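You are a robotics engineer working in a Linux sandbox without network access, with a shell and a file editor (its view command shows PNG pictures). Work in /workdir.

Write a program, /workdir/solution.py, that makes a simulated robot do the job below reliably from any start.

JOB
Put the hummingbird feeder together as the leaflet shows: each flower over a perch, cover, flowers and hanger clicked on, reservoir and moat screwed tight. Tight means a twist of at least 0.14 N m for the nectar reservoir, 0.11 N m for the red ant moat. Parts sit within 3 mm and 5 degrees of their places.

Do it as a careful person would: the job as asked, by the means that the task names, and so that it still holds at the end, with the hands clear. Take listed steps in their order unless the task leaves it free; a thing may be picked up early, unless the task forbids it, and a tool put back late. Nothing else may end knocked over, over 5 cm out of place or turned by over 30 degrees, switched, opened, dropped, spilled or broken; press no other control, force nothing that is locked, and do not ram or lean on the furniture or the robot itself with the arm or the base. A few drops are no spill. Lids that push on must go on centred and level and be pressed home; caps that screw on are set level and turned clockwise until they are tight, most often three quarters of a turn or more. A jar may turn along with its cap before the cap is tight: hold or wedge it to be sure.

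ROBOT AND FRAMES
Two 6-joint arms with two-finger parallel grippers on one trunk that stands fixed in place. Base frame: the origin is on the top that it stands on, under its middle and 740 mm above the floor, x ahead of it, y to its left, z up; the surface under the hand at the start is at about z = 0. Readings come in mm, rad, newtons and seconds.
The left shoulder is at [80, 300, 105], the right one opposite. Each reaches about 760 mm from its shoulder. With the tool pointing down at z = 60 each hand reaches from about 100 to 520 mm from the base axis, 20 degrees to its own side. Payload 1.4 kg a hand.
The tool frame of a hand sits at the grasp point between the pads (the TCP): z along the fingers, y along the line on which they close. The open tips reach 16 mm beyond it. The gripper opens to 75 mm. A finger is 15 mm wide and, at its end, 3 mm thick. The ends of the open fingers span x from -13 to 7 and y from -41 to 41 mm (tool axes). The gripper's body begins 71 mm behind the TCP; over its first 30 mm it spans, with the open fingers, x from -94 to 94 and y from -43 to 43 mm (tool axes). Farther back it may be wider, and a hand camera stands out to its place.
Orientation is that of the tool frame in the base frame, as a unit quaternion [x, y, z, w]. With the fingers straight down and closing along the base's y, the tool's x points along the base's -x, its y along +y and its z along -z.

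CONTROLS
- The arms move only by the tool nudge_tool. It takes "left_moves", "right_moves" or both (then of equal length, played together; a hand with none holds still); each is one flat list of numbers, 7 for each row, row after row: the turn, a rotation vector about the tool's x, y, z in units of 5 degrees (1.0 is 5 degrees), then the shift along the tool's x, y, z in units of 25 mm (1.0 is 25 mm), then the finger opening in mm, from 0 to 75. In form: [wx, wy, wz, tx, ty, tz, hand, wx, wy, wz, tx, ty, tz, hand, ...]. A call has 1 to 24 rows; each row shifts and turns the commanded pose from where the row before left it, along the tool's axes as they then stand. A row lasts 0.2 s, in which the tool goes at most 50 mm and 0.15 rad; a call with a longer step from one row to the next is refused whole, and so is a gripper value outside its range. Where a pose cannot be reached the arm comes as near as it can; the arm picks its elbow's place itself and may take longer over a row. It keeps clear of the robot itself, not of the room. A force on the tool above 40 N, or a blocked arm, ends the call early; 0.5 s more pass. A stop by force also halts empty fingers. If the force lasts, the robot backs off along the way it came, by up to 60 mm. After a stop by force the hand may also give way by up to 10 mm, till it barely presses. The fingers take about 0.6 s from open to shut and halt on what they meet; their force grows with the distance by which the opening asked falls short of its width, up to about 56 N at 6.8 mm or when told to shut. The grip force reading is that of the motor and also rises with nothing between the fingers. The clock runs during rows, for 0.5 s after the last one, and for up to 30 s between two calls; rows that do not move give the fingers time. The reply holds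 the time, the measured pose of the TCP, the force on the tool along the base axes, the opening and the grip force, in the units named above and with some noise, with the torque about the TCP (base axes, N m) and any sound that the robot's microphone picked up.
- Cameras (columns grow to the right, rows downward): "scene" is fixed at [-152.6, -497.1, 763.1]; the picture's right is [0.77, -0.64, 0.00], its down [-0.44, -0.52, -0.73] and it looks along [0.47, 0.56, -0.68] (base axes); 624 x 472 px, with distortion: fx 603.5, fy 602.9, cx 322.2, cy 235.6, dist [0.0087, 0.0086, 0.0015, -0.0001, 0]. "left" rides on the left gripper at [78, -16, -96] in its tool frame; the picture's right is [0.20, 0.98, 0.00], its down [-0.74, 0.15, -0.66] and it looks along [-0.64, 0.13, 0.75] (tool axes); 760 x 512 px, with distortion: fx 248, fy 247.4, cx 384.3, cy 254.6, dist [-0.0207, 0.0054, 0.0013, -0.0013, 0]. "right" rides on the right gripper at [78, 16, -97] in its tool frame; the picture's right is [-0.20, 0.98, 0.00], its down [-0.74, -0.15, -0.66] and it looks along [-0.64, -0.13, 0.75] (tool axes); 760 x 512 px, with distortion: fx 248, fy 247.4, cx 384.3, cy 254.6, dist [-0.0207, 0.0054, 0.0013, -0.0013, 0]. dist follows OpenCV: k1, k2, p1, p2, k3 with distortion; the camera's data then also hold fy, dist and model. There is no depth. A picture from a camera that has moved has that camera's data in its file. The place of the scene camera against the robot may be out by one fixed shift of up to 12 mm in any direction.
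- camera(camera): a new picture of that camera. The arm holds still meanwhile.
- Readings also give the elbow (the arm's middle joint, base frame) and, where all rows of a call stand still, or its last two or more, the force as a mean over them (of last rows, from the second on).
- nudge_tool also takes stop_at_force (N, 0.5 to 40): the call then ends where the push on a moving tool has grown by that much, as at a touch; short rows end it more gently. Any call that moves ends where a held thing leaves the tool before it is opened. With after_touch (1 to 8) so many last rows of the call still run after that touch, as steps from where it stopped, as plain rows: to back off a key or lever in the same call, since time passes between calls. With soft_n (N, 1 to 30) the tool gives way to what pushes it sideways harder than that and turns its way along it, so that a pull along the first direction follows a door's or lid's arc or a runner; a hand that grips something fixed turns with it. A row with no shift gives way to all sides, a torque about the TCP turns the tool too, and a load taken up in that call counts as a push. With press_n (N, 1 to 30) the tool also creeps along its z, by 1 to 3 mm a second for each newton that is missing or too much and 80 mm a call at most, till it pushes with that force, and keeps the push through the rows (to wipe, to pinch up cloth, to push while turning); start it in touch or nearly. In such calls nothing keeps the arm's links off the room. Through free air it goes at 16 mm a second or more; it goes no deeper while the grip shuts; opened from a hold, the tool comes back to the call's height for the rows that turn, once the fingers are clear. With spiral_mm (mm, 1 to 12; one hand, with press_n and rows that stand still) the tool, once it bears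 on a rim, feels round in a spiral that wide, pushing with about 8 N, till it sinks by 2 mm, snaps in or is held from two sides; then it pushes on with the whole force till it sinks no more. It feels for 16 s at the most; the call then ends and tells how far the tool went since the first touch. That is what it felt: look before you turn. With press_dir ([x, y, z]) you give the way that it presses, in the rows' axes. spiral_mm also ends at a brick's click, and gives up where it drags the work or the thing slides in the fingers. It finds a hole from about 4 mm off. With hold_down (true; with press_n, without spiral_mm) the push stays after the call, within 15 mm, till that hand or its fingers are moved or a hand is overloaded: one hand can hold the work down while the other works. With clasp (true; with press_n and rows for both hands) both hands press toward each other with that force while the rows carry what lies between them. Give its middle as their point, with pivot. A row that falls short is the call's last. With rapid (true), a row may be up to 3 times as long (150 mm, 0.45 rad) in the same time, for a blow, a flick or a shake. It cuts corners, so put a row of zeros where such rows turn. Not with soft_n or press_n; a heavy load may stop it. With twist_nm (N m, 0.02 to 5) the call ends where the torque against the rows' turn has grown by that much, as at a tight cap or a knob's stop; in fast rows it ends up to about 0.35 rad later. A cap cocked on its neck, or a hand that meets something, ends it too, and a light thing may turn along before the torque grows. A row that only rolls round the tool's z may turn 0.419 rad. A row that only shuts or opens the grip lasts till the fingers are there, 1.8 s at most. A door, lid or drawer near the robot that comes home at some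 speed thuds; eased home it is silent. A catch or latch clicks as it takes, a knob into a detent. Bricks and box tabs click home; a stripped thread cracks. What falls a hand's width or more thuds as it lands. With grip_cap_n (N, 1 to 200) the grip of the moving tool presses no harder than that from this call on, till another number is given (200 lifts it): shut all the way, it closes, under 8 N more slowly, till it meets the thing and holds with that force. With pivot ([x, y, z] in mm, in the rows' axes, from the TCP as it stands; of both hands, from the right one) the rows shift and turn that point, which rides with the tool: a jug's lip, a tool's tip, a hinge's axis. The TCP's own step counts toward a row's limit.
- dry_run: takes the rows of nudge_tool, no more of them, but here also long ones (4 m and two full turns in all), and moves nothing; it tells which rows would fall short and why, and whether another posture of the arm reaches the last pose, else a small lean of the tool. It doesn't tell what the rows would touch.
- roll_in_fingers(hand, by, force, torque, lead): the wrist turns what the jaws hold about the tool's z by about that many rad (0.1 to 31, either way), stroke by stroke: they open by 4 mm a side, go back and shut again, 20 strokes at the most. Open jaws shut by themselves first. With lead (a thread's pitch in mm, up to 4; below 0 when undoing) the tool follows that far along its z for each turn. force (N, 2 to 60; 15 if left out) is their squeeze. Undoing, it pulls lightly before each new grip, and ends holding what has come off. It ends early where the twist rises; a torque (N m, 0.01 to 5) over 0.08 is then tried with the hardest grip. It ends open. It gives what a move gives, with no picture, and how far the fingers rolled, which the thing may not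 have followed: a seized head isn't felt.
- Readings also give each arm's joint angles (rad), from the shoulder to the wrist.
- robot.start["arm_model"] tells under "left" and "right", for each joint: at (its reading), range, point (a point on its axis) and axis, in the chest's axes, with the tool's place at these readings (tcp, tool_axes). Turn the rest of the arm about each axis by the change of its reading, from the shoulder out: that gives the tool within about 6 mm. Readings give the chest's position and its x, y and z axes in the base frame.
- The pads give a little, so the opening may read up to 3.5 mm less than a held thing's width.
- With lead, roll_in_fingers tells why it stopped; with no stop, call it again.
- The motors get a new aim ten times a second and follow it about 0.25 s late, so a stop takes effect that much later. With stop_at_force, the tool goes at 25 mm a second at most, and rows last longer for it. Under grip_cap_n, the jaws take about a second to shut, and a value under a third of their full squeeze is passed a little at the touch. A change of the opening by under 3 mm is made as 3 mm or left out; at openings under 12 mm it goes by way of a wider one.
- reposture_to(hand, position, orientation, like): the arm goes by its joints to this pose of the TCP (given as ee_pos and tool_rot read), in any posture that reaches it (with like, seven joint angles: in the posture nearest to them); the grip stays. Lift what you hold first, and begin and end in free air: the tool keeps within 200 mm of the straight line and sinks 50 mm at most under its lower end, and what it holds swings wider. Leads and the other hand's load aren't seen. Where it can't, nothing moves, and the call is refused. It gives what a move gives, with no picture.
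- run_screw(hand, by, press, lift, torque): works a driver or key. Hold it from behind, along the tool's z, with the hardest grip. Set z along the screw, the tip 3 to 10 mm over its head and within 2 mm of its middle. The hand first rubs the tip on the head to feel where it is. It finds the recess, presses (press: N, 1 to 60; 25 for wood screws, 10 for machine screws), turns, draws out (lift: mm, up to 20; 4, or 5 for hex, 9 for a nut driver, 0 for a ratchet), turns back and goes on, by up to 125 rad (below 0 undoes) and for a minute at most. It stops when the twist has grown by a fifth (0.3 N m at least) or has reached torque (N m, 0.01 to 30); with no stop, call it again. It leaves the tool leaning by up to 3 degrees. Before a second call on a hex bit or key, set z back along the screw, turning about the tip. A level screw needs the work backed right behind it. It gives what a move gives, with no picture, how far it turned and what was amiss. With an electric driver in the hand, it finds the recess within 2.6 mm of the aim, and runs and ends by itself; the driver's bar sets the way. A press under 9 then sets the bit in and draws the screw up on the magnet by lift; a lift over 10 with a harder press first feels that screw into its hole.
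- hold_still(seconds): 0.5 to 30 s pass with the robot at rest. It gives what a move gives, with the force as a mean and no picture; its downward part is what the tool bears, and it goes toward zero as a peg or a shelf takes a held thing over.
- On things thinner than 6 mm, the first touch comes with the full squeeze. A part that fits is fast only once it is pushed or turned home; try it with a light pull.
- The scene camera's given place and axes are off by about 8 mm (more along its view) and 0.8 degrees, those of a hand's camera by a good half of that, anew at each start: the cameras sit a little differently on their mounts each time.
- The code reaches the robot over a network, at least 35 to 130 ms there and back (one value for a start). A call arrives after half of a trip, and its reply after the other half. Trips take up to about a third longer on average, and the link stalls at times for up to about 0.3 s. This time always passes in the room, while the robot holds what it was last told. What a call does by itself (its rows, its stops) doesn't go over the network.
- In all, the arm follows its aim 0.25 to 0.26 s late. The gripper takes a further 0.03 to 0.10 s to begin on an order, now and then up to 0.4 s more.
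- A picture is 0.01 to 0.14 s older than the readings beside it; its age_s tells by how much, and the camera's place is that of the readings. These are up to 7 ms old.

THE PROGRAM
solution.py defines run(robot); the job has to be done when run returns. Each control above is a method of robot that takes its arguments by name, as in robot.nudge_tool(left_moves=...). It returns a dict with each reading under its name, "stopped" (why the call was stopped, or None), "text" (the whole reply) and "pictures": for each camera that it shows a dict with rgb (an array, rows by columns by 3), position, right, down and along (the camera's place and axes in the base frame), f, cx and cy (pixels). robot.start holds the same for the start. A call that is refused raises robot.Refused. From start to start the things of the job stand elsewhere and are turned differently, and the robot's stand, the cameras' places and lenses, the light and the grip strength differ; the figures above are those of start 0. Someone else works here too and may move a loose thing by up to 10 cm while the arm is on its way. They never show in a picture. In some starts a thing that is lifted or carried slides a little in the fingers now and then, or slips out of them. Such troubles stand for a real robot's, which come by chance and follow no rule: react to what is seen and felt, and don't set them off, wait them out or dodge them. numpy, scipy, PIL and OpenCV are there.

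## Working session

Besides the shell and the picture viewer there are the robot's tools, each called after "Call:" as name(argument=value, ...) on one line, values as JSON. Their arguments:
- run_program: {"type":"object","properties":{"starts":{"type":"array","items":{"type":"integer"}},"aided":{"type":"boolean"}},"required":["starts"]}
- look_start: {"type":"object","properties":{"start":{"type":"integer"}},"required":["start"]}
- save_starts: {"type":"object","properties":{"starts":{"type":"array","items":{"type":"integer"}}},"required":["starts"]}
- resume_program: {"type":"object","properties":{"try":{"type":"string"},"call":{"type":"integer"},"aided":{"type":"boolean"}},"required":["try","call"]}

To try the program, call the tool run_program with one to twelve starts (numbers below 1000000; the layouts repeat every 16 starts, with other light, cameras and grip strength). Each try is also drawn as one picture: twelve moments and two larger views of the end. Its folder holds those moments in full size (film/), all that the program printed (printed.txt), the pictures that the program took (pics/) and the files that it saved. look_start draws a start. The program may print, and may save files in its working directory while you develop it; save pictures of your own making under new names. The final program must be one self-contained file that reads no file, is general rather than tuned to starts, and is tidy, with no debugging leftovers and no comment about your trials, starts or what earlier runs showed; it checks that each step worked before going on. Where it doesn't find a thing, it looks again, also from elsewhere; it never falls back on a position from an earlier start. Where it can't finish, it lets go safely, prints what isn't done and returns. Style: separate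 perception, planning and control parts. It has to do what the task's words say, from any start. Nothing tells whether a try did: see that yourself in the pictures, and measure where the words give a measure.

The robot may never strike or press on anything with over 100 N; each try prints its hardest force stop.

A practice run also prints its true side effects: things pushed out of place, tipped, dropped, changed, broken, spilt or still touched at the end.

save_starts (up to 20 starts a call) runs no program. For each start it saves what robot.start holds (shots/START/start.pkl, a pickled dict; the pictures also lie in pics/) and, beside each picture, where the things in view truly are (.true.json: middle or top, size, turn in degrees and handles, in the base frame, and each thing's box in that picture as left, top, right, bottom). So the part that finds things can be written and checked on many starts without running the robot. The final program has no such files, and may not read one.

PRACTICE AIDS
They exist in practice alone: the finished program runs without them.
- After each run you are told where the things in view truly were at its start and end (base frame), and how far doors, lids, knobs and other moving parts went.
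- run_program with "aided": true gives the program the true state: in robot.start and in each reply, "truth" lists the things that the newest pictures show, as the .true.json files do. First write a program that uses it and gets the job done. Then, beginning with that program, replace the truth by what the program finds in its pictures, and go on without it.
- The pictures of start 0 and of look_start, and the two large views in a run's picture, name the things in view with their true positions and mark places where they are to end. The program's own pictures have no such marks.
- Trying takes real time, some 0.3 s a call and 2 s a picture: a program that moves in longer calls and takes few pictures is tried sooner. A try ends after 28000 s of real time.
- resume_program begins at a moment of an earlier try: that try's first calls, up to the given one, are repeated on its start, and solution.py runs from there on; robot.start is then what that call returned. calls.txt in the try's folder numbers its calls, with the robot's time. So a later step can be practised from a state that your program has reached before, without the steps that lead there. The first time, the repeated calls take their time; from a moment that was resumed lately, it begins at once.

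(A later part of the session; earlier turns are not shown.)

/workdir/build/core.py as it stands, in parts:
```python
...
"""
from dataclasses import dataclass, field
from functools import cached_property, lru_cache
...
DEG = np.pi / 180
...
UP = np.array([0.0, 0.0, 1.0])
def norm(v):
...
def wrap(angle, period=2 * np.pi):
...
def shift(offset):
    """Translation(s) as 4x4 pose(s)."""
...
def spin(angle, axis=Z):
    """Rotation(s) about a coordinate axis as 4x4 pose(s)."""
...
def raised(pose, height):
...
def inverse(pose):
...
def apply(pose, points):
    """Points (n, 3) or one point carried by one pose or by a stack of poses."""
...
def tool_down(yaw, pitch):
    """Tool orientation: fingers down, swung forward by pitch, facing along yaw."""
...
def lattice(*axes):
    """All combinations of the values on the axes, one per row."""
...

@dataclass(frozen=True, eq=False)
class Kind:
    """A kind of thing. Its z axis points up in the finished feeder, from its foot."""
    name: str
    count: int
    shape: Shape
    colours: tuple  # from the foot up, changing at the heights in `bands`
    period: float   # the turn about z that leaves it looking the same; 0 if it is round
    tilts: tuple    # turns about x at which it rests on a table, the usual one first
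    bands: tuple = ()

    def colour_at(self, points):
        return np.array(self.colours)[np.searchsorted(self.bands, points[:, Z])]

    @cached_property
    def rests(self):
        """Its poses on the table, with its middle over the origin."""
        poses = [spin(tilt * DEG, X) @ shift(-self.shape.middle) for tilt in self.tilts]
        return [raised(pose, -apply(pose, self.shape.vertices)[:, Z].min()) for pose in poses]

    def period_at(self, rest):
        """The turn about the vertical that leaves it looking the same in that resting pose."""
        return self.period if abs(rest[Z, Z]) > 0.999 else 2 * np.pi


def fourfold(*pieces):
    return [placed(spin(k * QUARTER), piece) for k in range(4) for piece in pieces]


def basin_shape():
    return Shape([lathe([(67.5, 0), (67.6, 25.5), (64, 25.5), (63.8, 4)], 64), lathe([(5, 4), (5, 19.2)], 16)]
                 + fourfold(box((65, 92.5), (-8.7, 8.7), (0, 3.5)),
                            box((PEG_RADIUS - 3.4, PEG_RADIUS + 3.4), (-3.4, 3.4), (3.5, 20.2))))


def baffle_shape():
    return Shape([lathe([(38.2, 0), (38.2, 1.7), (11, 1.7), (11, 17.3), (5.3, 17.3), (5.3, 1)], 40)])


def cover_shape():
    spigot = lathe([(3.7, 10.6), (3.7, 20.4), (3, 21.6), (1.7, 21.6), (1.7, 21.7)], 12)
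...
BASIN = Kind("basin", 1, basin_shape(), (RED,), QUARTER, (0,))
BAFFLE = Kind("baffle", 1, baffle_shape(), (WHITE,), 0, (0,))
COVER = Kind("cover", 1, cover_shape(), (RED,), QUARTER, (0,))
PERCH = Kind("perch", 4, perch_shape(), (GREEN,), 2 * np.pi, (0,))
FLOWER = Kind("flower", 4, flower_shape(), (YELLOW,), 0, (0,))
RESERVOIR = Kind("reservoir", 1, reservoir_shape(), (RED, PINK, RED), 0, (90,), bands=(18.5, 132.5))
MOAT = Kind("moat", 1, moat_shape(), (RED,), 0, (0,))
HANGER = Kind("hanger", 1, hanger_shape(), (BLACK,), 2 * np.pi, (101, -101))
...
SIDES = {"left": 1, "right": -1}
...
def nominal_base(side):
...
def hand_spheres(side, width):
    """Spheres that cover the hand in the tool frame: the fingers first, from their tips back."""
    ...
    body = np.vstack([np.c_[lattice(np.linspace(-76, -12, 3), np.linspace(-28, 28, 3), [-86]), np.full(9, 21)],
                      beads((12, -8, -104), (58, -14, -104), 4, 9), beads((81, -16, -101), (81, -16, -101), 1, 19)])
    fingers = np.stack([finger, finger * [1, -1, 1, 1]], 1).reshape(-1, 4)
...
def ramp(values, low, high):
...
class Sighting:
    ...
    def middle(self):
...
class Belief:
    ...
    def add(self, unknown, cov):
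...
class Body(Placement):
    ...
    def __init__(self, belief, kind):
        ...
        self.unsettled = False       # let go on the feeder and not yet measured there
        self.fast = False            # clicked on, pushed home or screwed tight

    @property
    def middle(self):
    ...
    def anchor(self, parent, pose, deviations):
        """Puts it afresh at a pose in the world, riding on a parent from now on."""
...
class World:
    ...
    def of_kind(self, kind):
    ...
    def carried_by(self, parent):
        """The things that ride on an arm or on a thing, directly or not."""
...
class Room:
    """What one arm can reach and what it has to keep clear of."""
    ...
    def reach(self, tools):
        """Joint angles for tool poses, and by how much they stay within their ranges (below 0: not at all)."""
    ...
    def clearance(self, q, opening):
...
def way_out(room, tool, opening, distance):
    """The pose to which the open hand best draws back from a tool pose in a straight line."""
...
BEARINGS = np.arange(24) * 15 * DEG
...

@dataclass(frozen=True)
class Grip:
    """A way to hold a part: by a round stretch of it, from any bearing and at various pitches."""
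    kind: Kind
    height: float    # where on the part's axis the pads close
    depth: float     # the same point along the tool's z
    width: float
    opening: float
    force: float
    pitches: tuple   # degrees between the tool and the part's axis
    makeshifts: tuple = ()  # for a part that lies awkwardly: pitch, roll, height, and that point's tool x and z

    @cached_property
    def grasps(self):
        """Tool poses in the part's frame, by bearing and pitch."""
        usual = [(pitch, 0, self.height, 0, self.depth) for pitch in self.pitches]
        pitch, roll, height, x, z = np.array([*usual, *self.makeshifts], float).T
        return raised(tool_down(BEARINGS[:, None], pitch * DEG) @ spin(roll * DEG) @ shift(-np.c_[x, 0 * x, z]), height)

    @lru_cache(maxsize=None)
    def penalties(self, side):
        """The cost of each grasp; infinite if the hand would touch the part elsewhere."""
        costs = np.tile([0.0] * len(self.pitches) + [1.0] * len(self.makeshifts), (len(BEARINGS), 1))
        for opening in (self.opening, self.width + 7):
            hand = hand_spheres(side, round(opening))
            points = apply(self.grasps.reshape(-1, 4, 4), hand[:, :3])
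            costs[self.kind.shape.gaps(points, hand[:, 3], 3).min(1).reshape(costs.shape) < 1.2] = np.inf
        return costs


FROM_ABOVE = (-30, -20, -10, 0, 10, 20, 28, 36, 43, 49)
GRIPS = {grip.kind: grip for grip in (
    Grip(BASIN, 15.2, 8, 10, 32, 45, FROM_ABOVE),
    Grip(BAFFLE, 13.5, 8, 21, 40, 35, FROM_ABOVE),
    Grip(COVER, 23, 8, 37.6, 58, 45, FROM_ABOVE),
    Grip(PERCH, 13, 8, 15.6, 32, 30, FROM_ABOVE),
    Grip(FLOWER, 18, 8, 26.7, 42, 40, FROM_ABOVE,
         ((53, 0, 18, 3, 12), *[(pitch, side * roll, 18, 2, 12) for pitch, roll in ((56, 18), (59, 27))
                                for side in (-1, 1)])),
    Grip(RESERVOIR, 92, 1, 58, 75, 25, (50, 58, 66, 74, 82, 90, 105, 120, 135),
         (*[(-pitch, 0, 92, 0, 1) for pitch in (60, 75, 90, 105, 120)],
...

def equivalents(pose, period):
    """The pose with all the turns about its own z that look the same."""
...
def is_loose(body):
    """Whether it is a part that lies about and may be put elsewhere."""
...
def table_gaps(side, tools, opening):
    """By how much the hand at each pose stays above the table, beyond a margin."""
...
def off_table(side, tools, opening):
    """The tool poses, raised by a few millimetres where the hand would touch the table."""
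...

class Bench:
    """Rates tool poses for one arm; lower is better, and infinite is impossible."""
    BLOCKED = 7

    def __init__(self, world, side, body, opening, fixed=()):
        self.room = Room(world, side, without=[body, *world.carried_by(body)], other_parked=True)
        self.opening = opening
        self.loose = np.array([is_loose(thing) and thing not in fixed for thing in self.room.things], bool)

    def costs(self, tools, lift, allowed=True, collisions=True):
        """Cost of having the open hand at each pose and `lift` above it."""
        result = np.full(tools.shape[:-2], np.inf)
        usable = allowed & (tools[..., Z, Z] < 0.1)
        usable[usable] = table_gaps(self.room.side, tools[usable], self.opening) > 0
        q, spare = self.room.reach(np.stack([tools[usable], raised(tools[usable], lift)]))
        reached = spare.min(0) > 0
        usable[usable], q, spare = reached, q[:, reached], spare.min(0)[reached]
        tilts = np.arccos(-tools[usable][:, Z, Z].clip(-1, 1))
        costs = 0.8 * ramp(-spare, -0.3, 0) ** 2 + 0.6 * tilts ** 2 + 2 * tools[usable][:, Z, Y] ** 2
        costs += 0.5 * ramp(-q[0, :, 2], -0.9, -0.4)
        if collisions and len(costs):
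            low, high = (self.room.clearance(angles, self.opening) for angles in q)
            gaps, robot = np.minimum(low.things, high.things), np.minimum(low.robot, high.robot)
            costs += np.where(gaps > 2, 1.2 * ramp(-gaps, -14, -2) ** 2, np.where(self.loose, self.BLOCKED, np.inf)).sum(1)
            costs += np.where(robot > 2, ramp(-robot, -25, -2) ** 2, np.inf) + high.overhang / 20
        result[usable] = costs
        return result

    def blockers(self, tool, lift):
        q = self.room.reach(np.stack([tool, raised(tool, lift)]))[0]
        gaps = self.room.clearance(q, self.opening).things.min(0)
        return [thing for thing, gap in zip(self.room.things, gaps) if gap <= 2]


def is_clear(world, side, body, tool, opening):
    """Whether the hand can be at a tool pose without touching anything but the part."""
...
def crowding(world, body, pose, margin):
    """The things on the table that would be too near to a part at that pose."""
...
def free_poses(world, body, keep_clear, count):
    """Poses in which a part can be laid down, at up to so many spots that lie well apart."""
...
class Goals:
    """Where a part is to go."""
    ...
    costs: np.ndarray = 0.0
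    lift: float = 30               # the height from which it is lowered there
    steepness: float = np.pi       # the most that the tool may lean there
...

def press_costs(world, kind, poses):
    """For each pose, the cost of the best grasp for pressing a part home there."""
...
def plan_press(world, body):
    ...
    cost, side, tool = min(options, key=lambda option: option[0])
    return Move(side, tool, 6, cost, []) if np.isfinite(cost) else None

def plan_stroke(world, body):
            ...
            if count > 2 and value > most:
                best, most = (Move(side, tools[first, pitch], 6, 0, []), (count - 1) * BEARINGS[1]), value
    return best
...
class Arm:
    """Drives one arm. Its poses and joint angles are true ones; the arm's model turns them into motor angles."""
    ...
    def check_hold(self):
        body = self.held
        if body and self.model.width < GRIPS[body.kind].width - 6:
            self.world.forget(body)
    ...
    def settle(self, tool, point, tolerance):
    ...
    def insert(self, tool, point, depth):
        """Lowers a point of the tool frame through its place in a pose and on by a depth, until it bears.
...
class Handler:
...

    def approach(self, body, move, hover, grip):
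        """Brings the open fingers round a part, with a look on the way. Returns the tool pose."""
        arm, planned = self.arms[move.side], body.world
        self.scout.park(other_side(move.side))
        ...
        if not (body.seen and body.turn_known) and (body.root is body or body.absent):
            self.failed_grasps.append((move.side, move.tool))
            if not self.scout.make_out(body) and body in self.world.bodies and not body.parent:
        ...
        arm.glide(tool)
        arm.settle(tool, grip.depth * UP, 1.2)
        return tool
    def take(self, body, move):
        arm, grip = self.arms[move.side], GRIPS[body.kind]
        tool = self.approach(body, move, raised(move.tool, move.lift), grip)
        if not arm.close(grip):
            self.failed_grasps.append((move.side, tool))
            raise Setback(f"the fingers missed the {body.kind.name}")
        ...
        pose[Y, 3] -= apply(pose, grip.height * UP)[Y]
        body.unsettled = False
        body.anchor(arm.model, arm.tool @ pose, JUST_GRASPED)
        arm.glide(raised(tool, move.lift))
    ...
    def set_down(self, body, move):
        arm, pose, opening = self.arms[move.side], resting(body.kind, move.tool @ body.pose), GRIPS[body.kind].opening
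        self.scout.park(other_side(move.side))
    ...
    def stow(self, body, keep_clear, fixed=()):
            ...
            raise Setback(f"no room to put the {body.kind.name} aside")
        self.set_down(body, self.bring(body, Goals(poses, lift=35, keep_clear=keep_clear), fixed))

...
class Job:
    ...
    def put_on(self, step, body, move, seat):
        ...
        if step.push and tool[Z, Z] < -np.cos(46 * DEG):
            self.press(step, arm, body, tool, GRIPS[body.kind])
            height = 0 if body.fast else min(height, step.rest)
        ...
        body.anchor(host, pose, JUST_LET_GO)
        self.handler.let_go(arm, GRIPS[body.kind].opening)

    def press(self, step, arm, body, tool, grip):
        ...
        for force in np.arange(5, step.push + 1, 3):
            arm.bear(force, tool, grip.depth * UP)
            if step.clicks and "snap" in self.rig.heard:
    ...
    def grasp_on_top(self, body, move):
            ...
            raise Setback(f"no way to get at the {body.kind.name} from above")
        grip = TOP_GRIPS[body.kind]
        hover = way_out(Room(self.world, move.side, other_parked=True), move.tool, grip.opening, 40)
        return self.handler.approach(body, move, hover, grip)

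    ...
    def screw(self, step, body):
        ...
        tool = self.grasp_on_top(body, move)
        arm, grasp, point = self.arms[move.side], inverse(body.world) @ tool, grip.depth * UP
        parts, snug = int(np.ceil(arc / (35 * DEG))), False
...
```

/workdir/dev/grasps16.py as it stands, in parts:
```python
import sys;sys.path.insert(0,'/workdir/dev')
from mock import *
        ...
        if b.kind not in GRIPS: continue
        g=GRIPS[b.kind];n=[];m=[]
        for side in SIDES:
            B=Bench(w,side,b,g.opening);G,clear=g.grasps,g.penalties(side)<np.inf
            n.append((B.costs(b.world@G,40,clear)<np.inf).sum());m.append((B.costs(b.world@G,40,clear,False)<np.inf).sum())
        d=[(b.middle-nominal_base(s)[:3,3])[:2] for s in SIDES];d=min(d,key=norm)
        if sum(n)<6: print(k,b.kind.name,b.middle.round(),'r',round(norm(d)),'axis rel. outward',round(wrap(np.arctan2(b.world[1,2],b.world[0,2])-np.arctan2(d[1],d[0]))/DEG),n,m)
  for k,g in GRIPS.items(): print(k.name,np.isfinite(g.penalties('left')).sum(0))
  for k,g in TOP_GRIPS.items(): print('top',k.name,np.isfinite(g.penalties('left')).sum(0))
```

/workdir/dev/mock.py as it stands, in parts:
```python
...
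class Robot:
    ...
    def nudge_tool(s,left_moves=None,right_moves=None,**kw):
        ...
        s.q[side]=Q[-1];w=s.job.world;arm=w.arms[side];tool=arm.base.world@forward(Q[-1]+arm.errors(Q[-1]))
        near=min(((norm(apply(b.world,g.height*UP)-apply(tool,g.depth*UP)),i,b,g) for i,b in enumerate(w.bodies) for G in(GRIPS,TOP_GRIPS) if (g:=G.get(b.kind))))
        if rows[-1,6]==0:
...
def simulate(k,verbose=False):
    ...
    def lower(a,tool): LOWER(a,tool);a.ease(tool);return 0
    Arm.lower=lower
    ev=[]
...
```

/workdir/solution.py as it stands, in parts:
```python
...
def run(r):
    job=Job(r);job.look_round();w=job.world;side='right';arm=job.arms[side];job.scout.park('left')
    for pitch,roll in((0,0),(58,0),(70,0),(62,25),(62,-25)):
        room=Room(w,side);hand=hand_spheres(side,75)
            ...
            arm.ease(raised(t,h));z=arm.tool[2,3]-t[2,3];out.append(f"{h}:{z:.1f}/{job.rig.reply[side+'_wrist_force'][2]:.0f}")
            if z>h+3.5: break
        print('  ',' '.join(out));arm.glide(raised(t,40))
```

```bash
cd /workdir; sed -i 's/if z>h+3.5: break/if z>h+2.8 and h<4: break/; s/print(.  .,. ..join(out));arm.glide(raised(t,40))/print("  "," ".join(out));arm.rebase();arm.glide(raised(t,40))/; s/((0,0),(58,0),(70,0),(62,25),(62,-25))/((40,0),(58,0),(70,0),(62,25),(62,-25),(65,-45),(65,45))/' solution.py; grep -n "rebase\|for pitch" solution.py
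```

```text
6:    for pitch,roll in((40,0),(58,0),(70,0),(62,25),(62,-25),(65,-45),(65,45)):
17:        print("  "," ".join(out));arm.rebase();arm.glide(raised(t,40))
```

Call:
run_program(starts=[11])

```text
start 11: the program ran to its end; ended at 228 s after 118 calls; force stops 0; side effects: none; picture: runs/049_start11/film.png
truly, at the start (base frame, mm): feeder basin middle [369.0, 10.0, 13.0], turned -28.0 degrees; white baffle ring middle [136.0, -48.0, 9.0], turned -1.0 degrees; green perch middle [292.0, -274.0, 10.0], turned -11.0 degrees; green perch middle [195.0, 101.0, 10.0], turned 140.0 degrees; green perch middle [651.0, -447.0, 10.0], turned -18.0 degrees; green perch middle [397.0, -372.0, 10.0], turned -35.0 degrees; feeder cover middle [310.0, 235.0, 15.0], turned -127.0 degrees; yellow flower port middle [238.0, -95.0, 11.0], turned 41.0 degrees; yellow flower port middle [400.0, -250.0, 11.0], turned -39.0 degrees; yellow flower port middle [760.0, -203.0, 11.0], turned -137.0 degrees; yellow flower port middle [558.0, -518.0, 11.0], turned -69.0 degrees; nectar reservoir middle [541.0, -329.0, 29.0], turned -169.0 degrees; red ant moat middle [731.0, -283.0, 20.0], turned 36.0 degrees; hanger middle [416.0, -154.0, 8.0], turned -40.0 degrees; drying block middle [608.0, -170.0, 13.0], turned -45.0 degrees; leaflet middle [631.0, 87.0, 133.0], turned -46.0 degrees
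truly, at the end (base frame, mm): feeder basin middle [369.0, 10.0, 13.0], turned -28.0 degrees; white baffle ring middle [136.0, -48.0, 9.0], turned -1.0 degrees; green perch middle [292.0, -274.0, 10.0], turned -11.0 degrees; green perch middle [195.0, 101.0, 10.0], turned 140.0 degrees; green perch middle [651.0, -447.0, 10.0], turned -18.0 degrees; green perch middle [397.0, -372.0, 10.0], turned -35.0 degrees; feeder cover middle [310.0, 235.0, 15.0], turned -127.0 degrees; yellow flower port middle [760.0, -203.0, 11.0], turned -137.0 degrees; yellow flower port middle [558.0, -518.0, 11.0], turned -69.0 degrees; nectar reservoir middle [541.0, -329.0, 29.0], turned -169.0 degrees; red ant moat middle [731.0, -283.0, 20.0], turned 36.0 degrees; hanger middle [416.0, -154.0, 8.0], turned -40.0 degrees; drying block middle [608.0, -170.0, 13.0], turned -45.0 degrees; leaflet middle [631.0, 87.0, 133.0], turned -46.0 degrees
40 0 at [ 430.  -450.    15.6] gap 35.69053940850341 tips 0.0 cam 21.938836596102703
   8:7.8/1 6:6.3/0 4:3.8/1 2:1.4/3 0:0.7/10 -2:0.2/14 -4:-0.4/19
58 0 at [ 430.  -450.    34.2] gap 36.52326292825758 tips 20.799923601264638 cam 0.0
   8:9.5/2 6:7.2/2 4:5.8/2 2:3.4/2 0:0.7/1 -2:-0.8/1 -4:-3.2/2 -6:-4.3/8 -8:-5.4/3 -10:-6.5/8
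70 0 at [265.  135.   60.6] gap 40.0 tips 49.32517907933293 cam 0.0
   8:9.3/-0 6:6.9/0 4:5.5/1 2:3.5/2 0:1.3/3 -2:-0.3/8 -4:1.2/-0
62 25 at [580.  -60.   30.4] gap 27.896647692495222 tips 13.87552149151448 cam 0.0
   8:7.8/1 6:5.5/1 4:4.4/1 2:2.7/1 0:0.3/2 -2:-2.1/2 -4:-3.8/1 -6:-4.2/5 -8:-5.3/7 -10:-6.0/10
62 -25 at [ 430.  -465.    42.4] gap 40.0 tips 25.81631435238406 cam 0.0
   8:8.7/1 6:6.4/1 4:3.5/1 2:2.4/2 0:0.5/2 -2:-1.5/1 -4:-3.7/2 -6:-5.7/6 -8:-6.4/8 -10:-7.5/16 -12:-8.4/0
65 -45 at [ 490.  -465.    38.5] gap 35.98120791553957 tips 20.247747253619966 cam 0.0
   8:10.1/2 6:6.7/2 4:5.2/2 2:2.4/2 0:-0.2/1 -2:-2.0/2 -4:-3.4/4 -6:-3.3/7 -8:-4.1/12
65 45 at [ 550.  -450.    18.2] gap 22.330883727778748 tips 0.0 cam 0.2596569721652706
   8:8.2/2 6:6.8/2 4:5.2/1 2:2.7/2 0:1.6/1 -2:1.0/2
```

```bash
cd /workdir/dev; cp solution_harness.py ../solution.py; cat > /tmp/e.py <<'E'
import sys;sys.path.insert(0,'/workdir/dev')
from ed import *
sub('00','from dataclasses import dataclass, field','from dataclasses import dataclass, replace')
sub('30','(81, -16, -101), 1, 19)','(81, -16, -101), 1, 16.5)')
block('65','@dataclass(frozen=True)\nclass Grip','def equivalents','''@dataclass(frozen=True)
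class Grip:
    """A way to hold a part: by a round stretch of it, from any bearing and at various pitches."""
    kind: Kind
    height: float       # where on the part's axis the pads close
    point: tuple        # the same point in the tool frame
    width: float
    opening: float
    force: float
    pitches: tuple      # degrees between the tool and the part's axis
    rolls: tuple = (0,)  # degrees about the tool's z
    cost: float = 0

    @cached_property
    def grasps(self):
        """Tool poses in the part's frame, by bearing and attitude."""
        pitch, roll = lattice(self.pitches, self.rolls).T * DEG
        return raised(tool_down(BEARINGS[:, None], pitch) @ spin(roll) @ shift(-np.array(self.point)), self.height)

    @lru_cache(maxsize=None)
    def penalties(self, side):
        """The cost of each grasp; infinite if the hand would touch the part elsewhere."""
        costs = np.full(self.grasps.shape[:2], float(self.cost))
        for opening in (self.opening, self.width + 7):
            hand = hand_spheres(side, round(opening))
            points = apply(self.grasps.reshape(-1, 4, 4), hand[:, :3])
            costs[self.kind.shape.gaps(points, hand[:, 3], 3).min(1).reshape(costs.shape) < 1.2] = np.inf
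        return costs


def with_makeshifts(usual, *changes):
    """The usual grip on a part, and variants of it for a part that lies awkwardly."""
    return (usual, *[replace(usual, **{"cost": 1, **change}) for change in changes])


FROM_ABOVE = (-30, -20, -10, 0, 10, 20, 28, 36, 43, 49)
GRIPS = {grips[0].kind: grips for grips in (
    with_makeshifts(Grip(BASIN, 15.2, (0, 0, 8), 10, 32, 45, FROM_ABOVE)),
    with_makeshifts(Grip(BAFFLE, 13.5, (0, 0, 8), 21, 40, 35, FROM_ABOVE)),
    with_makeshifts(Grip(COVER, 23, (0, 0, 8), 37.6, 58, 45, FROM_ABOVE)),
    with_makeshifts(Grip(PERCH, 13, (0, 0, 8), 15.6, 32, 30, FROM_ABOVE)),
    with_makeshifts(Grip(FLOWER, 18, (0, 0, 8), 26.7, 42, 40, FROM_ABOVE),
                    dict(pitches=(52, 54), point=(3, 0, 12)),
                    dict(pitches=(56, 58, 60, 62), rolls=(-20, -10, 0, 10, 20), height=19, point=(5, 0, 14.5), cost=2)),
    with_makeshifts(Grip(RESERVOIR, 92, (0, 0, 1), 58, 75, 25, (50, 58, 66, 74, 82, 90, 105, 120, 135)),
                    dict(pitches=(-60, -75, -90, -105, -120)),
                    dict(pitches=(-90, 66, 90, 120), height=62, point=(0, 0, 5)),
                    dict(pitches=(-90, 66, 90, 120), height=110, point=(0, 0, 5))),
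    with_makeshifts(Grip(MOAT, 13, (0, 0, 7), 49, 68, 25, FROM_ABOVE),
                    dict(pitches=(52, 55, 58), height=20, point=(3, 0, 12))),
    with_makeshifts(Grip(HANGER, 12.5, (0, 0, 10), 16.8, 34, 25, (60, 68, 76, 84, 92, 104)),
                    dict(pitches=(-68, -92, -104, 104, 116), height=13, point=(3, 0, 13)),
                    dict(pitches=(-56, -68, -80), point=(-6, 0, 11)),
                    dict(pitches=(-130, -115, -100, -85, 100, 115, 130, 140, 150), height=1.5, point=(-2, 0, 10),
                         width=29, opening=46, cost=1.5),
                    dict(pitches=(90,), rolls=(-90, 90), height=31, point=(0, 0, 14.5), width=62, opening=75, cost=2.5)))}
# The grips for screwing or pressing a part that stands on the feeder.
TOP_GRIPS = {grip.kind: grip for grip in (
    *[GRIPS[kind][0] for kind in (BAFFLE, COVER, PERCH, FLOWER)],
    Grip(RESERVOIR, 108, (0, 0, 2), 58, 75, 22, (5, 10, 15, 20, 25, 30)),
    Grip(MOAT, 14, (0, 0, 6), 49, 75, 22, (20, 24, 28, 32, 36, 42)),
    Grip(HANGER, 14.5, (0, 0, 8), 16.8, 38, 35, (20, 24, 28, 32, 36, 42)))}


''')
block('65','class Bench:','def is_clear','''class Bench:
    """Rates tool poses for one arm; lower is better, and infinite is impossible."""
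    BLOCKED = 7

    def __init__(self, world, side, body, fixed=()):
        self.room = Room(world, side, without=[body, *world.carried_by(body)], other_parked=True)
        self.loose = np.array([is_loose(thing) and thing not in fixed for thing in self.room.things], bool)

    def costs(self, tools, opening, lift, allowed=True, collisions=True):
        """Cost of having the open hand at each pose and `lift` above it."""
        result = np.full(tools.shape[:-2], np.inf)
        usable = allowed & (tools[..., Z, Z] < 0.1)
        usable[usable] = table_gaps(self.room.side, tools[usable], opening) > 0
        q, spare = self.room.reach(np.stack([tools[usable], raised(tools[usable], lift)]))
        reached = spare.min(0) > 0
        usable[usable], q, spare = reached, q[:, reached], spare.min(0)[reached]
        tilts = np.arccos(-tools[usable][:, Z, Z].clip(-1, 1))
        costs = 0.8 * ramp(-spare, -0.3, 0) ** 2 + 0.6 * tilts ** 2 + 2 * tools[usable][:, Z, Y] ** 2
        costs += 0.5 * ramp(-q[0, :, 2], -0.9, -0.4)
        if collisions and len(costs):
            low, high = (self.room.clearance(angles, opening) for angles in q)
            gaps, robot = np.minimum(low.things, high.things), np.minimum(low.robot, high.robot)
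            blocked = np.where(self.loose, self.BLOCKED, np.inf)
            costs += np.where(gaps > 2, 1.2 * ramp(-gaps, -14, -2) ** 2, blocked).sum(1)
            costs += np.where(robot > 2, ramp(-robot, -25, -2) ** 2, np.inf) + high.overhang / 20
        result[usable] = costs
        return result

    def blockers(self, tool, opening, lift):
        q = self.room.reach(np.stack([tool, raised(tool, lift)]))[0]
        gaps = self.room.clearance(q, opening).things.min(0)
        return [thing for thing, gap in zip(self.room.things, gaps) if gap <= 2]


''')
block('65','@dataclass\nclass Move','def press_costs','''@dataclass
class Move:
    """A tool pose at which to take a part or to let it go."""
    side: str
    tool: np.ndarray
    grip: Grip
    lift: float = 35
    cost: float = 0
    blockers: tuple = ()
    goal: int = None


class Router:
    """Finds the hands, grasps and stopovers on the table by which a part gets to one of its goals."""
    STOPOVER = 1.6

    def __init__(self, world, body, goals, fixed=()):
        self.world, self.body, self.goals, self.grips = world, body, goals, GRIPS[body.kind]
        self.benches = {side: Bench(world, side, body, fixed) for side in SIDES}
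        self.crowds = [crowding(world, body, pose, 8) for pose in goals.poses]
        self.goal_costs = goals.costs + np.array([
            sum(Bench.BLOCKED if is_loose(thing) and thing not in fixed else np.inf for thing in crowd)
            for crowd in self.crowds])
        self.checked = set()

    def grasp_costs(self, poses, lift, steepness=np.pi, collisions=True):
        """Costs by pose, hand, bearing and attitude, the attitudes of all grips in a row."""
        def costs(side, grip):
            tools, penalties = poses[:, None, None] @ grip.grasps, grip.penalties(side)
            allowed = (penalties < np.inf) & (tools[..., Z, Z] <= -np.cos(steepness))
            return self.benches[side].costs(tools, grip.opening, lift, allowed, collisions) + penalties
        return np.stack([np.concatenate([costs(side, grip) for grip in self.grips], -1) for side in SIDES], 1)

    def pooled(self, costs):
        """Gives each grasp the least cost of those that hold the part in a way that looks the same."""
        step = max(1, round(self.body.kind.period / BEARINGS[1]))
        turns = costs.reshape(*costs.shape[:-2], len(BEARINGS) // step, step, costs.shape[-1])
        return np.repeat(turns.min(-3, keepdims=True), turns.shape[-3], -3).reshape(costs.shape)

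    @cached_property
    def finishing(self):
        """Costs by goal, hand, bearing and attitude of setting the part in its place."""
        costs = self.grasp_costs(self.goals.poses, self.goals.lift, self.goals.steepness)
        return self.pooled(costs) + self.goal_costs[:, None, None, None]

    @cached_property
    def stopovers(self):
        return free_poses(self.world, self.body, self.goals.keep_clear, 14)

    @cached_property
    def handling(self):
        """Costs of the grasps at the stopovers. Collisions are looked into only where it matters."""
        return self.pooled(self.grasp_costs(self.stopovers, Move.lift, collisions=False))

    def onward(self):
        """For each stopover, the cost of getting on from there."""
        holding = self.finishing.min(0)
        for _ in range(3):
            lying = (self.handling + holding).min((1, 2, 3)) + self.STOPOVER
            holding = np.minimum(holding, (self.handling + lying[:, None, None, None]).min(0))
        return lying

    def best_stopover(self, arrival, limit):
        """The stopover with the least cost of arriving (a function) and getting on, if that is under a limit."""
        while limit > self.STOPOVER + 0.6 and len(self.stopovers):
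            totals = arrival() + self.onward()
            best = totals.argmin()
            if totals[best] >= limit:
                break
            if best in self.checked:
                return best, totals[best]
            self.checked.add(best)
            self.handling[best] = self.pooled(self.grasp_costs(self.stopovers[best][None], Move.lift))[0]
        return None, limit

    def pick(self, shunned=()):
        """The move with which to take the part where it lies, or None. Shunned moves didn't work."""
        pose, sides, usual = self.body.world, list(SIDES), self.grips[0]
        grips = [grip for grip in self.grips for _ in grip.grasps[0]]
        tools = pose @ np.concatenate([grip.grasps for grip in self.grips], 1)
        tips = apply(pose, usual.height * UP)[Z] + usual.point[Z] - 16
        lift = np.clip(apply(pose, self.body.kind.shape.vertices)[:, Z].max() + 18 - tips, 32, 60)
        taking = self.grasp_costs(pose[None], lift)[0]
        for move in shunned:
            differences = (tools - move.tool)[..., :3, :]
            similar = (norm(norm(differences[..., :3])) < 0.6) & (norm(differences[..., 3]) < 30)
            taking[sides.index(move.side)] += 1.5 * similar
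        direct = taking + self.finishing
        stopover, cost = self.best_stopover(lambda: (taking + self.handling).min((1, 2, 3)), direct.min())
        if not np.isfinite(cost):
            return None
        totals = direct if stopover is None else (taking + self.handling[stopover])[None]
        _, hand, bearing, attitude = np.unravel_index(totals.argmin(), totals.shape)
        side, tool, grip = sides[hand], tools[bearing, attitude], grips[attitude]
        blockers = self.benches[side].blockers(tool, grip.opening, lift)
        if stopover is None:
            blockers += self.finish(side, inverse(pose) @ tool, grip).blockers
        return Move(side, tool, grip, lift, cost, blockers)

    def holding(self, poses, side, grasp, grip):
        """Tool poses that hold the part at each of the poses, in all the turns that look the same."""
        return off_table(side, equivalents(poses, self.body.kind.period) @ grasp, grip.opening)

    def finish(self, side, grasp, grip):
        """The best way to set the part on a goal with the grasp that it has."""
        bench, tools, lift = self.benches[side], self.holding(self.goals.poses, side, grasp, grip), self.goals.lift
        costs = bench.costs(tools, grip.opening, lift, tools[..., Z, Z] <= -np.cos(self.goals.steepness + 4 * DEG))
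        costs += self.goal_costs[:, None]
        best = np.unravel_index(costs.argmin(), costs.shape)
        blockers = bench.blockers(tools[best], grip.opening, lift) + self.crowds[best[0]] if costs[best] < np.inf else []
        return Move(side, tools[best], grip, lift, costs[best], blockers, best[0])

    def place(self):
        """Where to bring the part that is in a hand: to a goal, or else to a stopover. None if nowhere."""
        side, grasp, grip = self.body.parent.side, inverse(self.body.pose), self.body.grip
        direct = self.finish(side, grasp, grip)
        if not direct.blockers and direct.cost < self.STOPOVER + 2:
            return direct
        tools = self.holding(self.stopovers, side, grasp, grip)
        costs = self.benches[side].costs(tools, grip.opening, Move.lift)
        costs[costs > Bench.BLOCKED] = np.inf
        limit = np.inf if direct.blockers else direct.cost
        stopover, cost = self.best_stopover(lambda: costs.min(1), limit)
        if stopover is None and limit < np.inf:
            return direct
        if not np.isfinite(costs).any():
            return None
        stopover = costs.min(1).argmin() if stopover is None else stopover
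        return Move(side, tools[stopover, costs[stopover].argmin()], grip, cost=cost)


def top_grasp_costs(world, kind, poses, body=None):
    """Tool poses for screwing or pressing a part at poses on the feeder, and their costs, for each hand."""
    grip, result = TOP_GRIPS[kind], {}
    for side in SIDES:
        tools = poses[..., None, None, :, :] @ grip.grasps
        bench = Bench(world, side, body or world.of_kind(kind)[0], fixed=world.bodies)
        allowed = (grip.penalties(side) == 0) & (tools[..., Z, Z] < -np.cos(43 * DEG))
        result[side] = tools, bench.costs(tools, grip.opening, 6, allowed)
    return result


''')
sub('65','Move(side, tool, 6, cost, [])','Move(side, tool, TOP_GRIPS[body.kind])')
sub('65','Move(side, tools[first, pitch], 6, 0, [])','Move(side, tools[first, pitch], TOP_GRIPS[body.kind])')
sub('55','''        self.fast = False            # clicked on, pushed home or screwed tight
''','''        self.fast = False            # clicked on, pushed home or screwed tight
        self.grip = None             # with which it was last taken
''')
sub('70','GRIPS[body.kind].width - 6','body.grip.width - 6')
sub('80','def approach(self, body, move, hover, grip):','def approach(self, body, move, hover):')
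sub('80','arm, planned = self.arms[move.side], body.world','arm, grip, planned = self.arms[move.side], move.grip, body.world')
sub('80','self.failed_grasps.append((move.side, move.tool))','self.failed_grasps.append(move)')
sub('80','self.failed_grasps.append((move.side, tool))','self.failed_grasps.append(move)')
sub('80','arm.settle(tool, grip.depth * UP, 1.2)','arm.settle(tool, grip.point, 1.2)')
sub('80','''        arm, grip = self.arms[move.side], GRIPS[body.kind]
        tool = self.approach(body, move, raised(move.tool, move.lift), grip)''','''        arm, grip = self.arms[move.side], move.grip
        tool = self.approach(body, move, raised(move.tool, move.lift))''')
sub('80','''        body.unsettled = False
        body.anchor(arm.model''','''        body.unsettled, body.grip = False, grip
        body.anchor(arm.model''')
sub('80','move.tool @ body.pose), GRIPS[body.kind].opening','move.tool @ body.pose), body.grip.opening')
sub('80','Goals(poses, lift=35, keep_clear','Goals(poses, keep_clear')
sub('65','lift: float = 30               #','lift: float = 35               #')
sub('80','self.press(step, arm, body, tool, GRIPS[body.kind])','self.press(step, arm, body, tool, body.grip)')
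sub('80','self.handler.let_go(arm, GRIPS[body.kind].opening)','self.handler.let_go(arm, body.grip.opening)')
sub('80','arm.bear(force, tool, grip.depth * UP)','arm.bear(force, tool, grip.point)')
sub('80','''        grip = TOP_GRIPS[body.kind]
        hover = way_out(Room(self.world, move.side, other_parked=True), move.tool, grip.opening, 40)
        return self.handler.approach(body, move, hover, grip)''','''        hover = way_out(Room(self.world, move.side, other_parked=True), move.tool, move.grip.opening, 40)
        return self.handler.approach(body, move, hover)''')
sub('80','inverse(body.world) @ tool, grip.depth * UP','inverse(body.world) @ tool, grip.point')
sub('dev/mock.py','apply(tool,g.depth*UP)),i,b,g) for i,b in enumerate(w.bodies) for G in(GRIPS,TOP_GRIPS) if (g:=G.get(b.kind))))','apply(tool,g.point)),i,b,g) for i,b in enumerate(w.bodies) if b.kind in GRIPS for g in GRIPS[b.kind]+((TOP_GRIPS[b.kind],) if b.kind in TOP_GRIPS else ())),key=lambda x:x[0])')
sub('dev/mock.py','    Arm.lower=lower','    Arm.lower=lower;Arm.insert=lambda a,tool,point,depth:a.lower(raised(tool,-depth))')
block('dev/grasps16.py',"        g=GRIPS[b.kind];n",None,'''        n=[];m=[]
        for side in SIDES:
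            B=Bench(w,side,b)
            n.append([int((B.costs(b.world@g.grasps,g.opening,34,g.penalties(side)<np.inf)<np.inf).sum()) for g in GRIPS[b.kind]]);m.append(int(sum((B.costs(b.world@g.grasps,g.opening,34,g.penalties(side)<np.inf,False)<np.inf).sum() for g in GRIPS[b.kind])))
        d=[(b.middle-nominal_base(s)[:3,3])[:2] for s in SIDES];d=min(d,key=norm)
        if np.sum(n,0)[0]<4: print(k,b.kind.name,b.middle.round(),'r',round(norm(d)),'axis rel. outward',round(wrap(np.arctan2(b.world[1,2],b.world[0,2])-np.arctan2(d[1],d[0]))/DEG),n,m)
  for k,gs in GRIPS.items():
    if len(gs)>1: print(k.name,[np.isfinite(g.penalties('left')).sum(0).tolist() for g in gs])
''')
E
python3 /tmp/e.py; cd ..; python3 dev/build.py; export OMP_NUM_THREADS=1; python3 dev/grasps16.py
```

```text
2866 lines
1 hanger [483. 250.   9.] r 426 axis rel. outward 180 [[0, 0, 2, 1, 0], [0, 0, 0, 0, 0]] [3, 0]
2 hanger [329. -76.   9.] r 350 axis rel. outward -128 [[1, 5, 0, 6, 0], [2, 0, 2, 6, 0]] [12, 13]
3 reservoir [ 489. -365.   29.] r 434 axis rel. outward -177 [[0, 0, 0, 0], [0, 0, 0, 1]] [0, 12]
3 hanger [460. -89.   9.] r 452 axis rel. outward -1 [[0, 1, 0, 2, 0], [0, 6, 0, 6, 0]] [4, 13]
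5 hanger [128. -62.   9.] r 248 axis rel. outward 104 [[1, 5, 2, 9, 0], [1, 6, 0, 12, 0]] [28, 32]
7 reservoir [ 358. -300.   29.] r 298 axis rel. outward 156 [[0, 0, 0, 0], [0, 12, 3, 3]] [0, 18]
7 hanger [460.  16.   9.] r 491 axis rel. outward 153 [[0, 0, 2, 1, 0], [3, 2, 0, 4, 0]] [3, 9]
8 hanger [486. 296.   9.] r 426 axis rel. outward 36 [[2, 5, 0, 6, 0], [0, 0, 0, 0, 0]] [13, 0]
9 hanger [620. 431.   9.] r 575 axis rel. outward -49 [[0, 0, 0, 2, 0], [0, 0, 0, 0, 0]] [2, 0]
11 flower [ 760. -203.   11.] r 707 axis rel. outward -8 [[0, 0, 0], [0, 0, 0]] [0, 2]
11 moat [ 731. -283.   20.] r 671 axis rel. outward -1 [[0, 0], [1, 6]] [0, 8]
11 hanger [ 416. -154.    9.] r 385 axis rel. outward -152 [[0, 0, 0, 0, 0], [0, 0, 2, 3, 0]] [0, 5]
12 perch [ 142. -346.   10.] r 94 axis rel. outward 29 [[0], [2]] [7, 84]
13 hanger [284. 181.   9.] r 254 axis rel. outward 153 [[0, 0, 2, 7, 0], [0, 0, 0, 5, 0]] [9, 11]
14 reservoir [ 368. -428.   29.] r 334 axis rel. outward 176 [[0, 0, 0, 0], [0, 12, 3, 3]] [0, 18]
14 moat [ 729. -177.   20.] r 680 axis rel. outward -10 [[0, 0], [0, 3]] [0, 4]
15 perch [142. 341.  10.] r 92 axis rel. outward -27 [[3], [0]] [83, 2]
15 hanger [238. 256.   9.] r 183 axis rel. outward -160 [[0, 0, 2, 10, 0], [0, 0, 0, 0, 0]] [12, 3]
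flower [[24, 24, 24, 24, 24, 24, 24, 24, 24, 24], [24, 24], [24, 24, 24, 24, 24, 24, 24, 24, 24, 24, 24, 24, 24, 24, 24, 24, 24, 24, 24, 24]]
reservoir [[24, 24, 24, 24, 24, 24, 24, 24, 24], [24, 24, 24, 24, 24], [24, 24, 24, 24], [24, 24, 24, 24]]
moat [[24, 24, 24, 24, 24, 24, 24, 24, 24, 24], [24, 24, 24]]
hanger [[10, 12, 24, 24, 24, 0], [0, 0, 0, 24, 24], [24, 24, 24], [24, 24, 24, 24, 24, 24, 24, 24, 24], [24, 24]]
```

```bash
cd /workdir; export OMP_NUM_THREADS=1; cat > /tmp/c.py <<'E'
import sys;sys.path.insert(0,'/workdir/dev')
from grasps16 import *
w=world(11);b=max(w.of_kind(FLOWER),key=lambda b:b.middle[0]);B=Bench(w,'right',b);rng=np.random.default_rng(0)
for h,x,z,op in((19,5,14.5,42),(19,5,14.5,38),(19.5,5.5,16,38),(20,6,17,36)):
    P=lattice(np.arange(-24,40,2),np.arange(52,72,1),np.arange(-56,57,4))
    T=shift(b.middle*[1,1,0]+h*UP)@tool_down(P[:,0]*DEG,P[:,1]*DEG)@spin(P[:,2]*DEG)@shift([-x,0,-z])
    c0=B.costs(T,op,30,True,False)<np.inf;c=B.costs(T,op,30)<7
    print(h,x,z,op,c0.sum(),c.sum(),P[c][:: max(1,c.sum()//8)].tolist(), 'all range',P[c0].min(0),P[c0].max(0))
E
python3 /tmp/c.py
```

```text
19 5 14.5 42 2851 1772 [[-24.0, 55.0, 56.0], [-16.0, 54.0, 52.0], [-12.0, 61.0, 32.0], [-6.0, 56.0, 56.0], [0.0, 57.0, 56.0], [8.0, 57.0, -44.0], [16.0, 56.0, 56.0], [26.0, 55.0, -44.0], [38.0, 60.0, -48.0]] all range [-24.  52. -56.] [38. 69. 56.]
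19 5 14.5 38 3515 2147 [[-24.0, 55.0, 56.0], [-16.0, 57.0, 48.0], [-12.0, 64.0, 36.0], [-6.0, 58.0, 52.0], [0.0, 56.0, 40.0], [6.0, 63.0, 56.0], [16.0, 53.0, -52.0], [24.0, 63.0, -56.0], [38.0, 62.0, -56.0]] all range [-24.  52. -56.] [38. 71. 56.]
19.5 5.5 16 38 4031 2483 [[-24.0, 55.0, 52.0], [-16.0, 56.0, 40.0], [-12.0, 66.0, 44.0], [-6.0, 62.0, -56.0], [0.0, 60.0, -48.0], [8.0, 57.0, 48.0], [16.0, 57.0, -44.0], [26.0, 53.0, -52.0], [38.0, 63.0, -56.0]] all range [-24.  52. -56.] [38. 71. 56.]
20 6 17 36 4455 2733 [[-24.0, 54.0, 56.0], [-16.0, 53.0, 52.0], [-12.0, 66.0, 56.0], [-6.0, 63.0, 48.0], [0.0, 67.0, 52.0], [8.0, 61.0, -56.0], [16.0, 59.0, -52.0], [26.0, 55.0, -56.0], [38.0, 62.0, -52.0]] all range [-24.  52. -56.] [38. 71. 56.]
```

```bash
cd /workdir; export OMP_NUM_THREADS=1; cat > /tmp/c.py <<'E'
import sys;sys.path.insert(0,'/workdir/dev')
from grasps16 import *
w=world(11);b=max(w.of_kind(FLOWER),key=lambda b:b.middle[0]);B=Bench(w,'right',b);rng=np.random.default_rng(0)
for h,x,z,op in((18,3,12,42),(18,4,14,42),(19,5,14.5,42)):
    P=lattice(np.arange(-40,50,2),np.arange(52,72,1),np.arange(-56,57,3))
    T=shift(b.middle*[1,1,0]+h*UP)@tool_down(P[:,0]*DEG,P[:,1]*DEG)@spin(P[:,2]*DEG)@shift([-x,0,-z])
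    c=B.costs(T,op,30)<7;t=np.arcsin(abs(T[:,2,1]))/DEG
    for lim in(20,24,28,32,36):
        k=c&(t<lim);print(h,x,z,op,lim,k.sum(),*( (P[k].min(0),P[k].max(0),np.median(P[k],0)) if k.any() else ()))
E
python3 /tmp/c.py
```

```text
18 3 12 42 20 0
18 3 12 42 24 27 [-22.  57.  25.] [-10.  60.  28.] [-14.  59.  28.]
18 3 12 42 28 74 [-24.  55.  25.] [-4. 61. 34.] [-13.  59.  31.]
18 3 12 42 32 220 [-24.  55. -38.] [32. 62. 40.] [-12.  58.  34.]
18 3 12 42 36 290 [-24.  55. -41.] [34. 64. 40.] [-10.  58.  34.]
18 4 14 42 20 4 [-16.  58.  22.] [-12.  59.  22.] [-14.   58.5  22. ]
18 4 14 42 24 48 [-22.  56. -29.] [24. 60. 28.] [-14.  59.  25.]
18 4 14 42 28 127 [-24.  55. -32.] [28. 62. 34.] [-14.  59.  28.]
18 4 14 42 32 330 [-24.  54. -38.] [36. 63. 40.] [-10.  58.  31.]
18 4 14 42 36 687 [-24.  53. -47.] [40. 66. 46.] [-8. 57. 34.]
19 5 14.5 42 20 9 [-20.  58.  19.] [-12.  60.  22.] [-16.  59.  22.]
19 5 14.5 42 24 60 [-24.  56. -29.] [24. 61. 28.] [-14.  59.  25.]
19 5 14.5 42 28 174 [-26.  55. -32.] [32. 63. 34.] [-13.  59.  28.]
19 5 14.5 42 32 408 [-26.  55. -38.] [38. 64. 40.] [-10.  58.  31.]
19 5 14.5 42 36 798 [-26.  54. -44.] [42. 66. 46.] [-8. 58. 31.]
```

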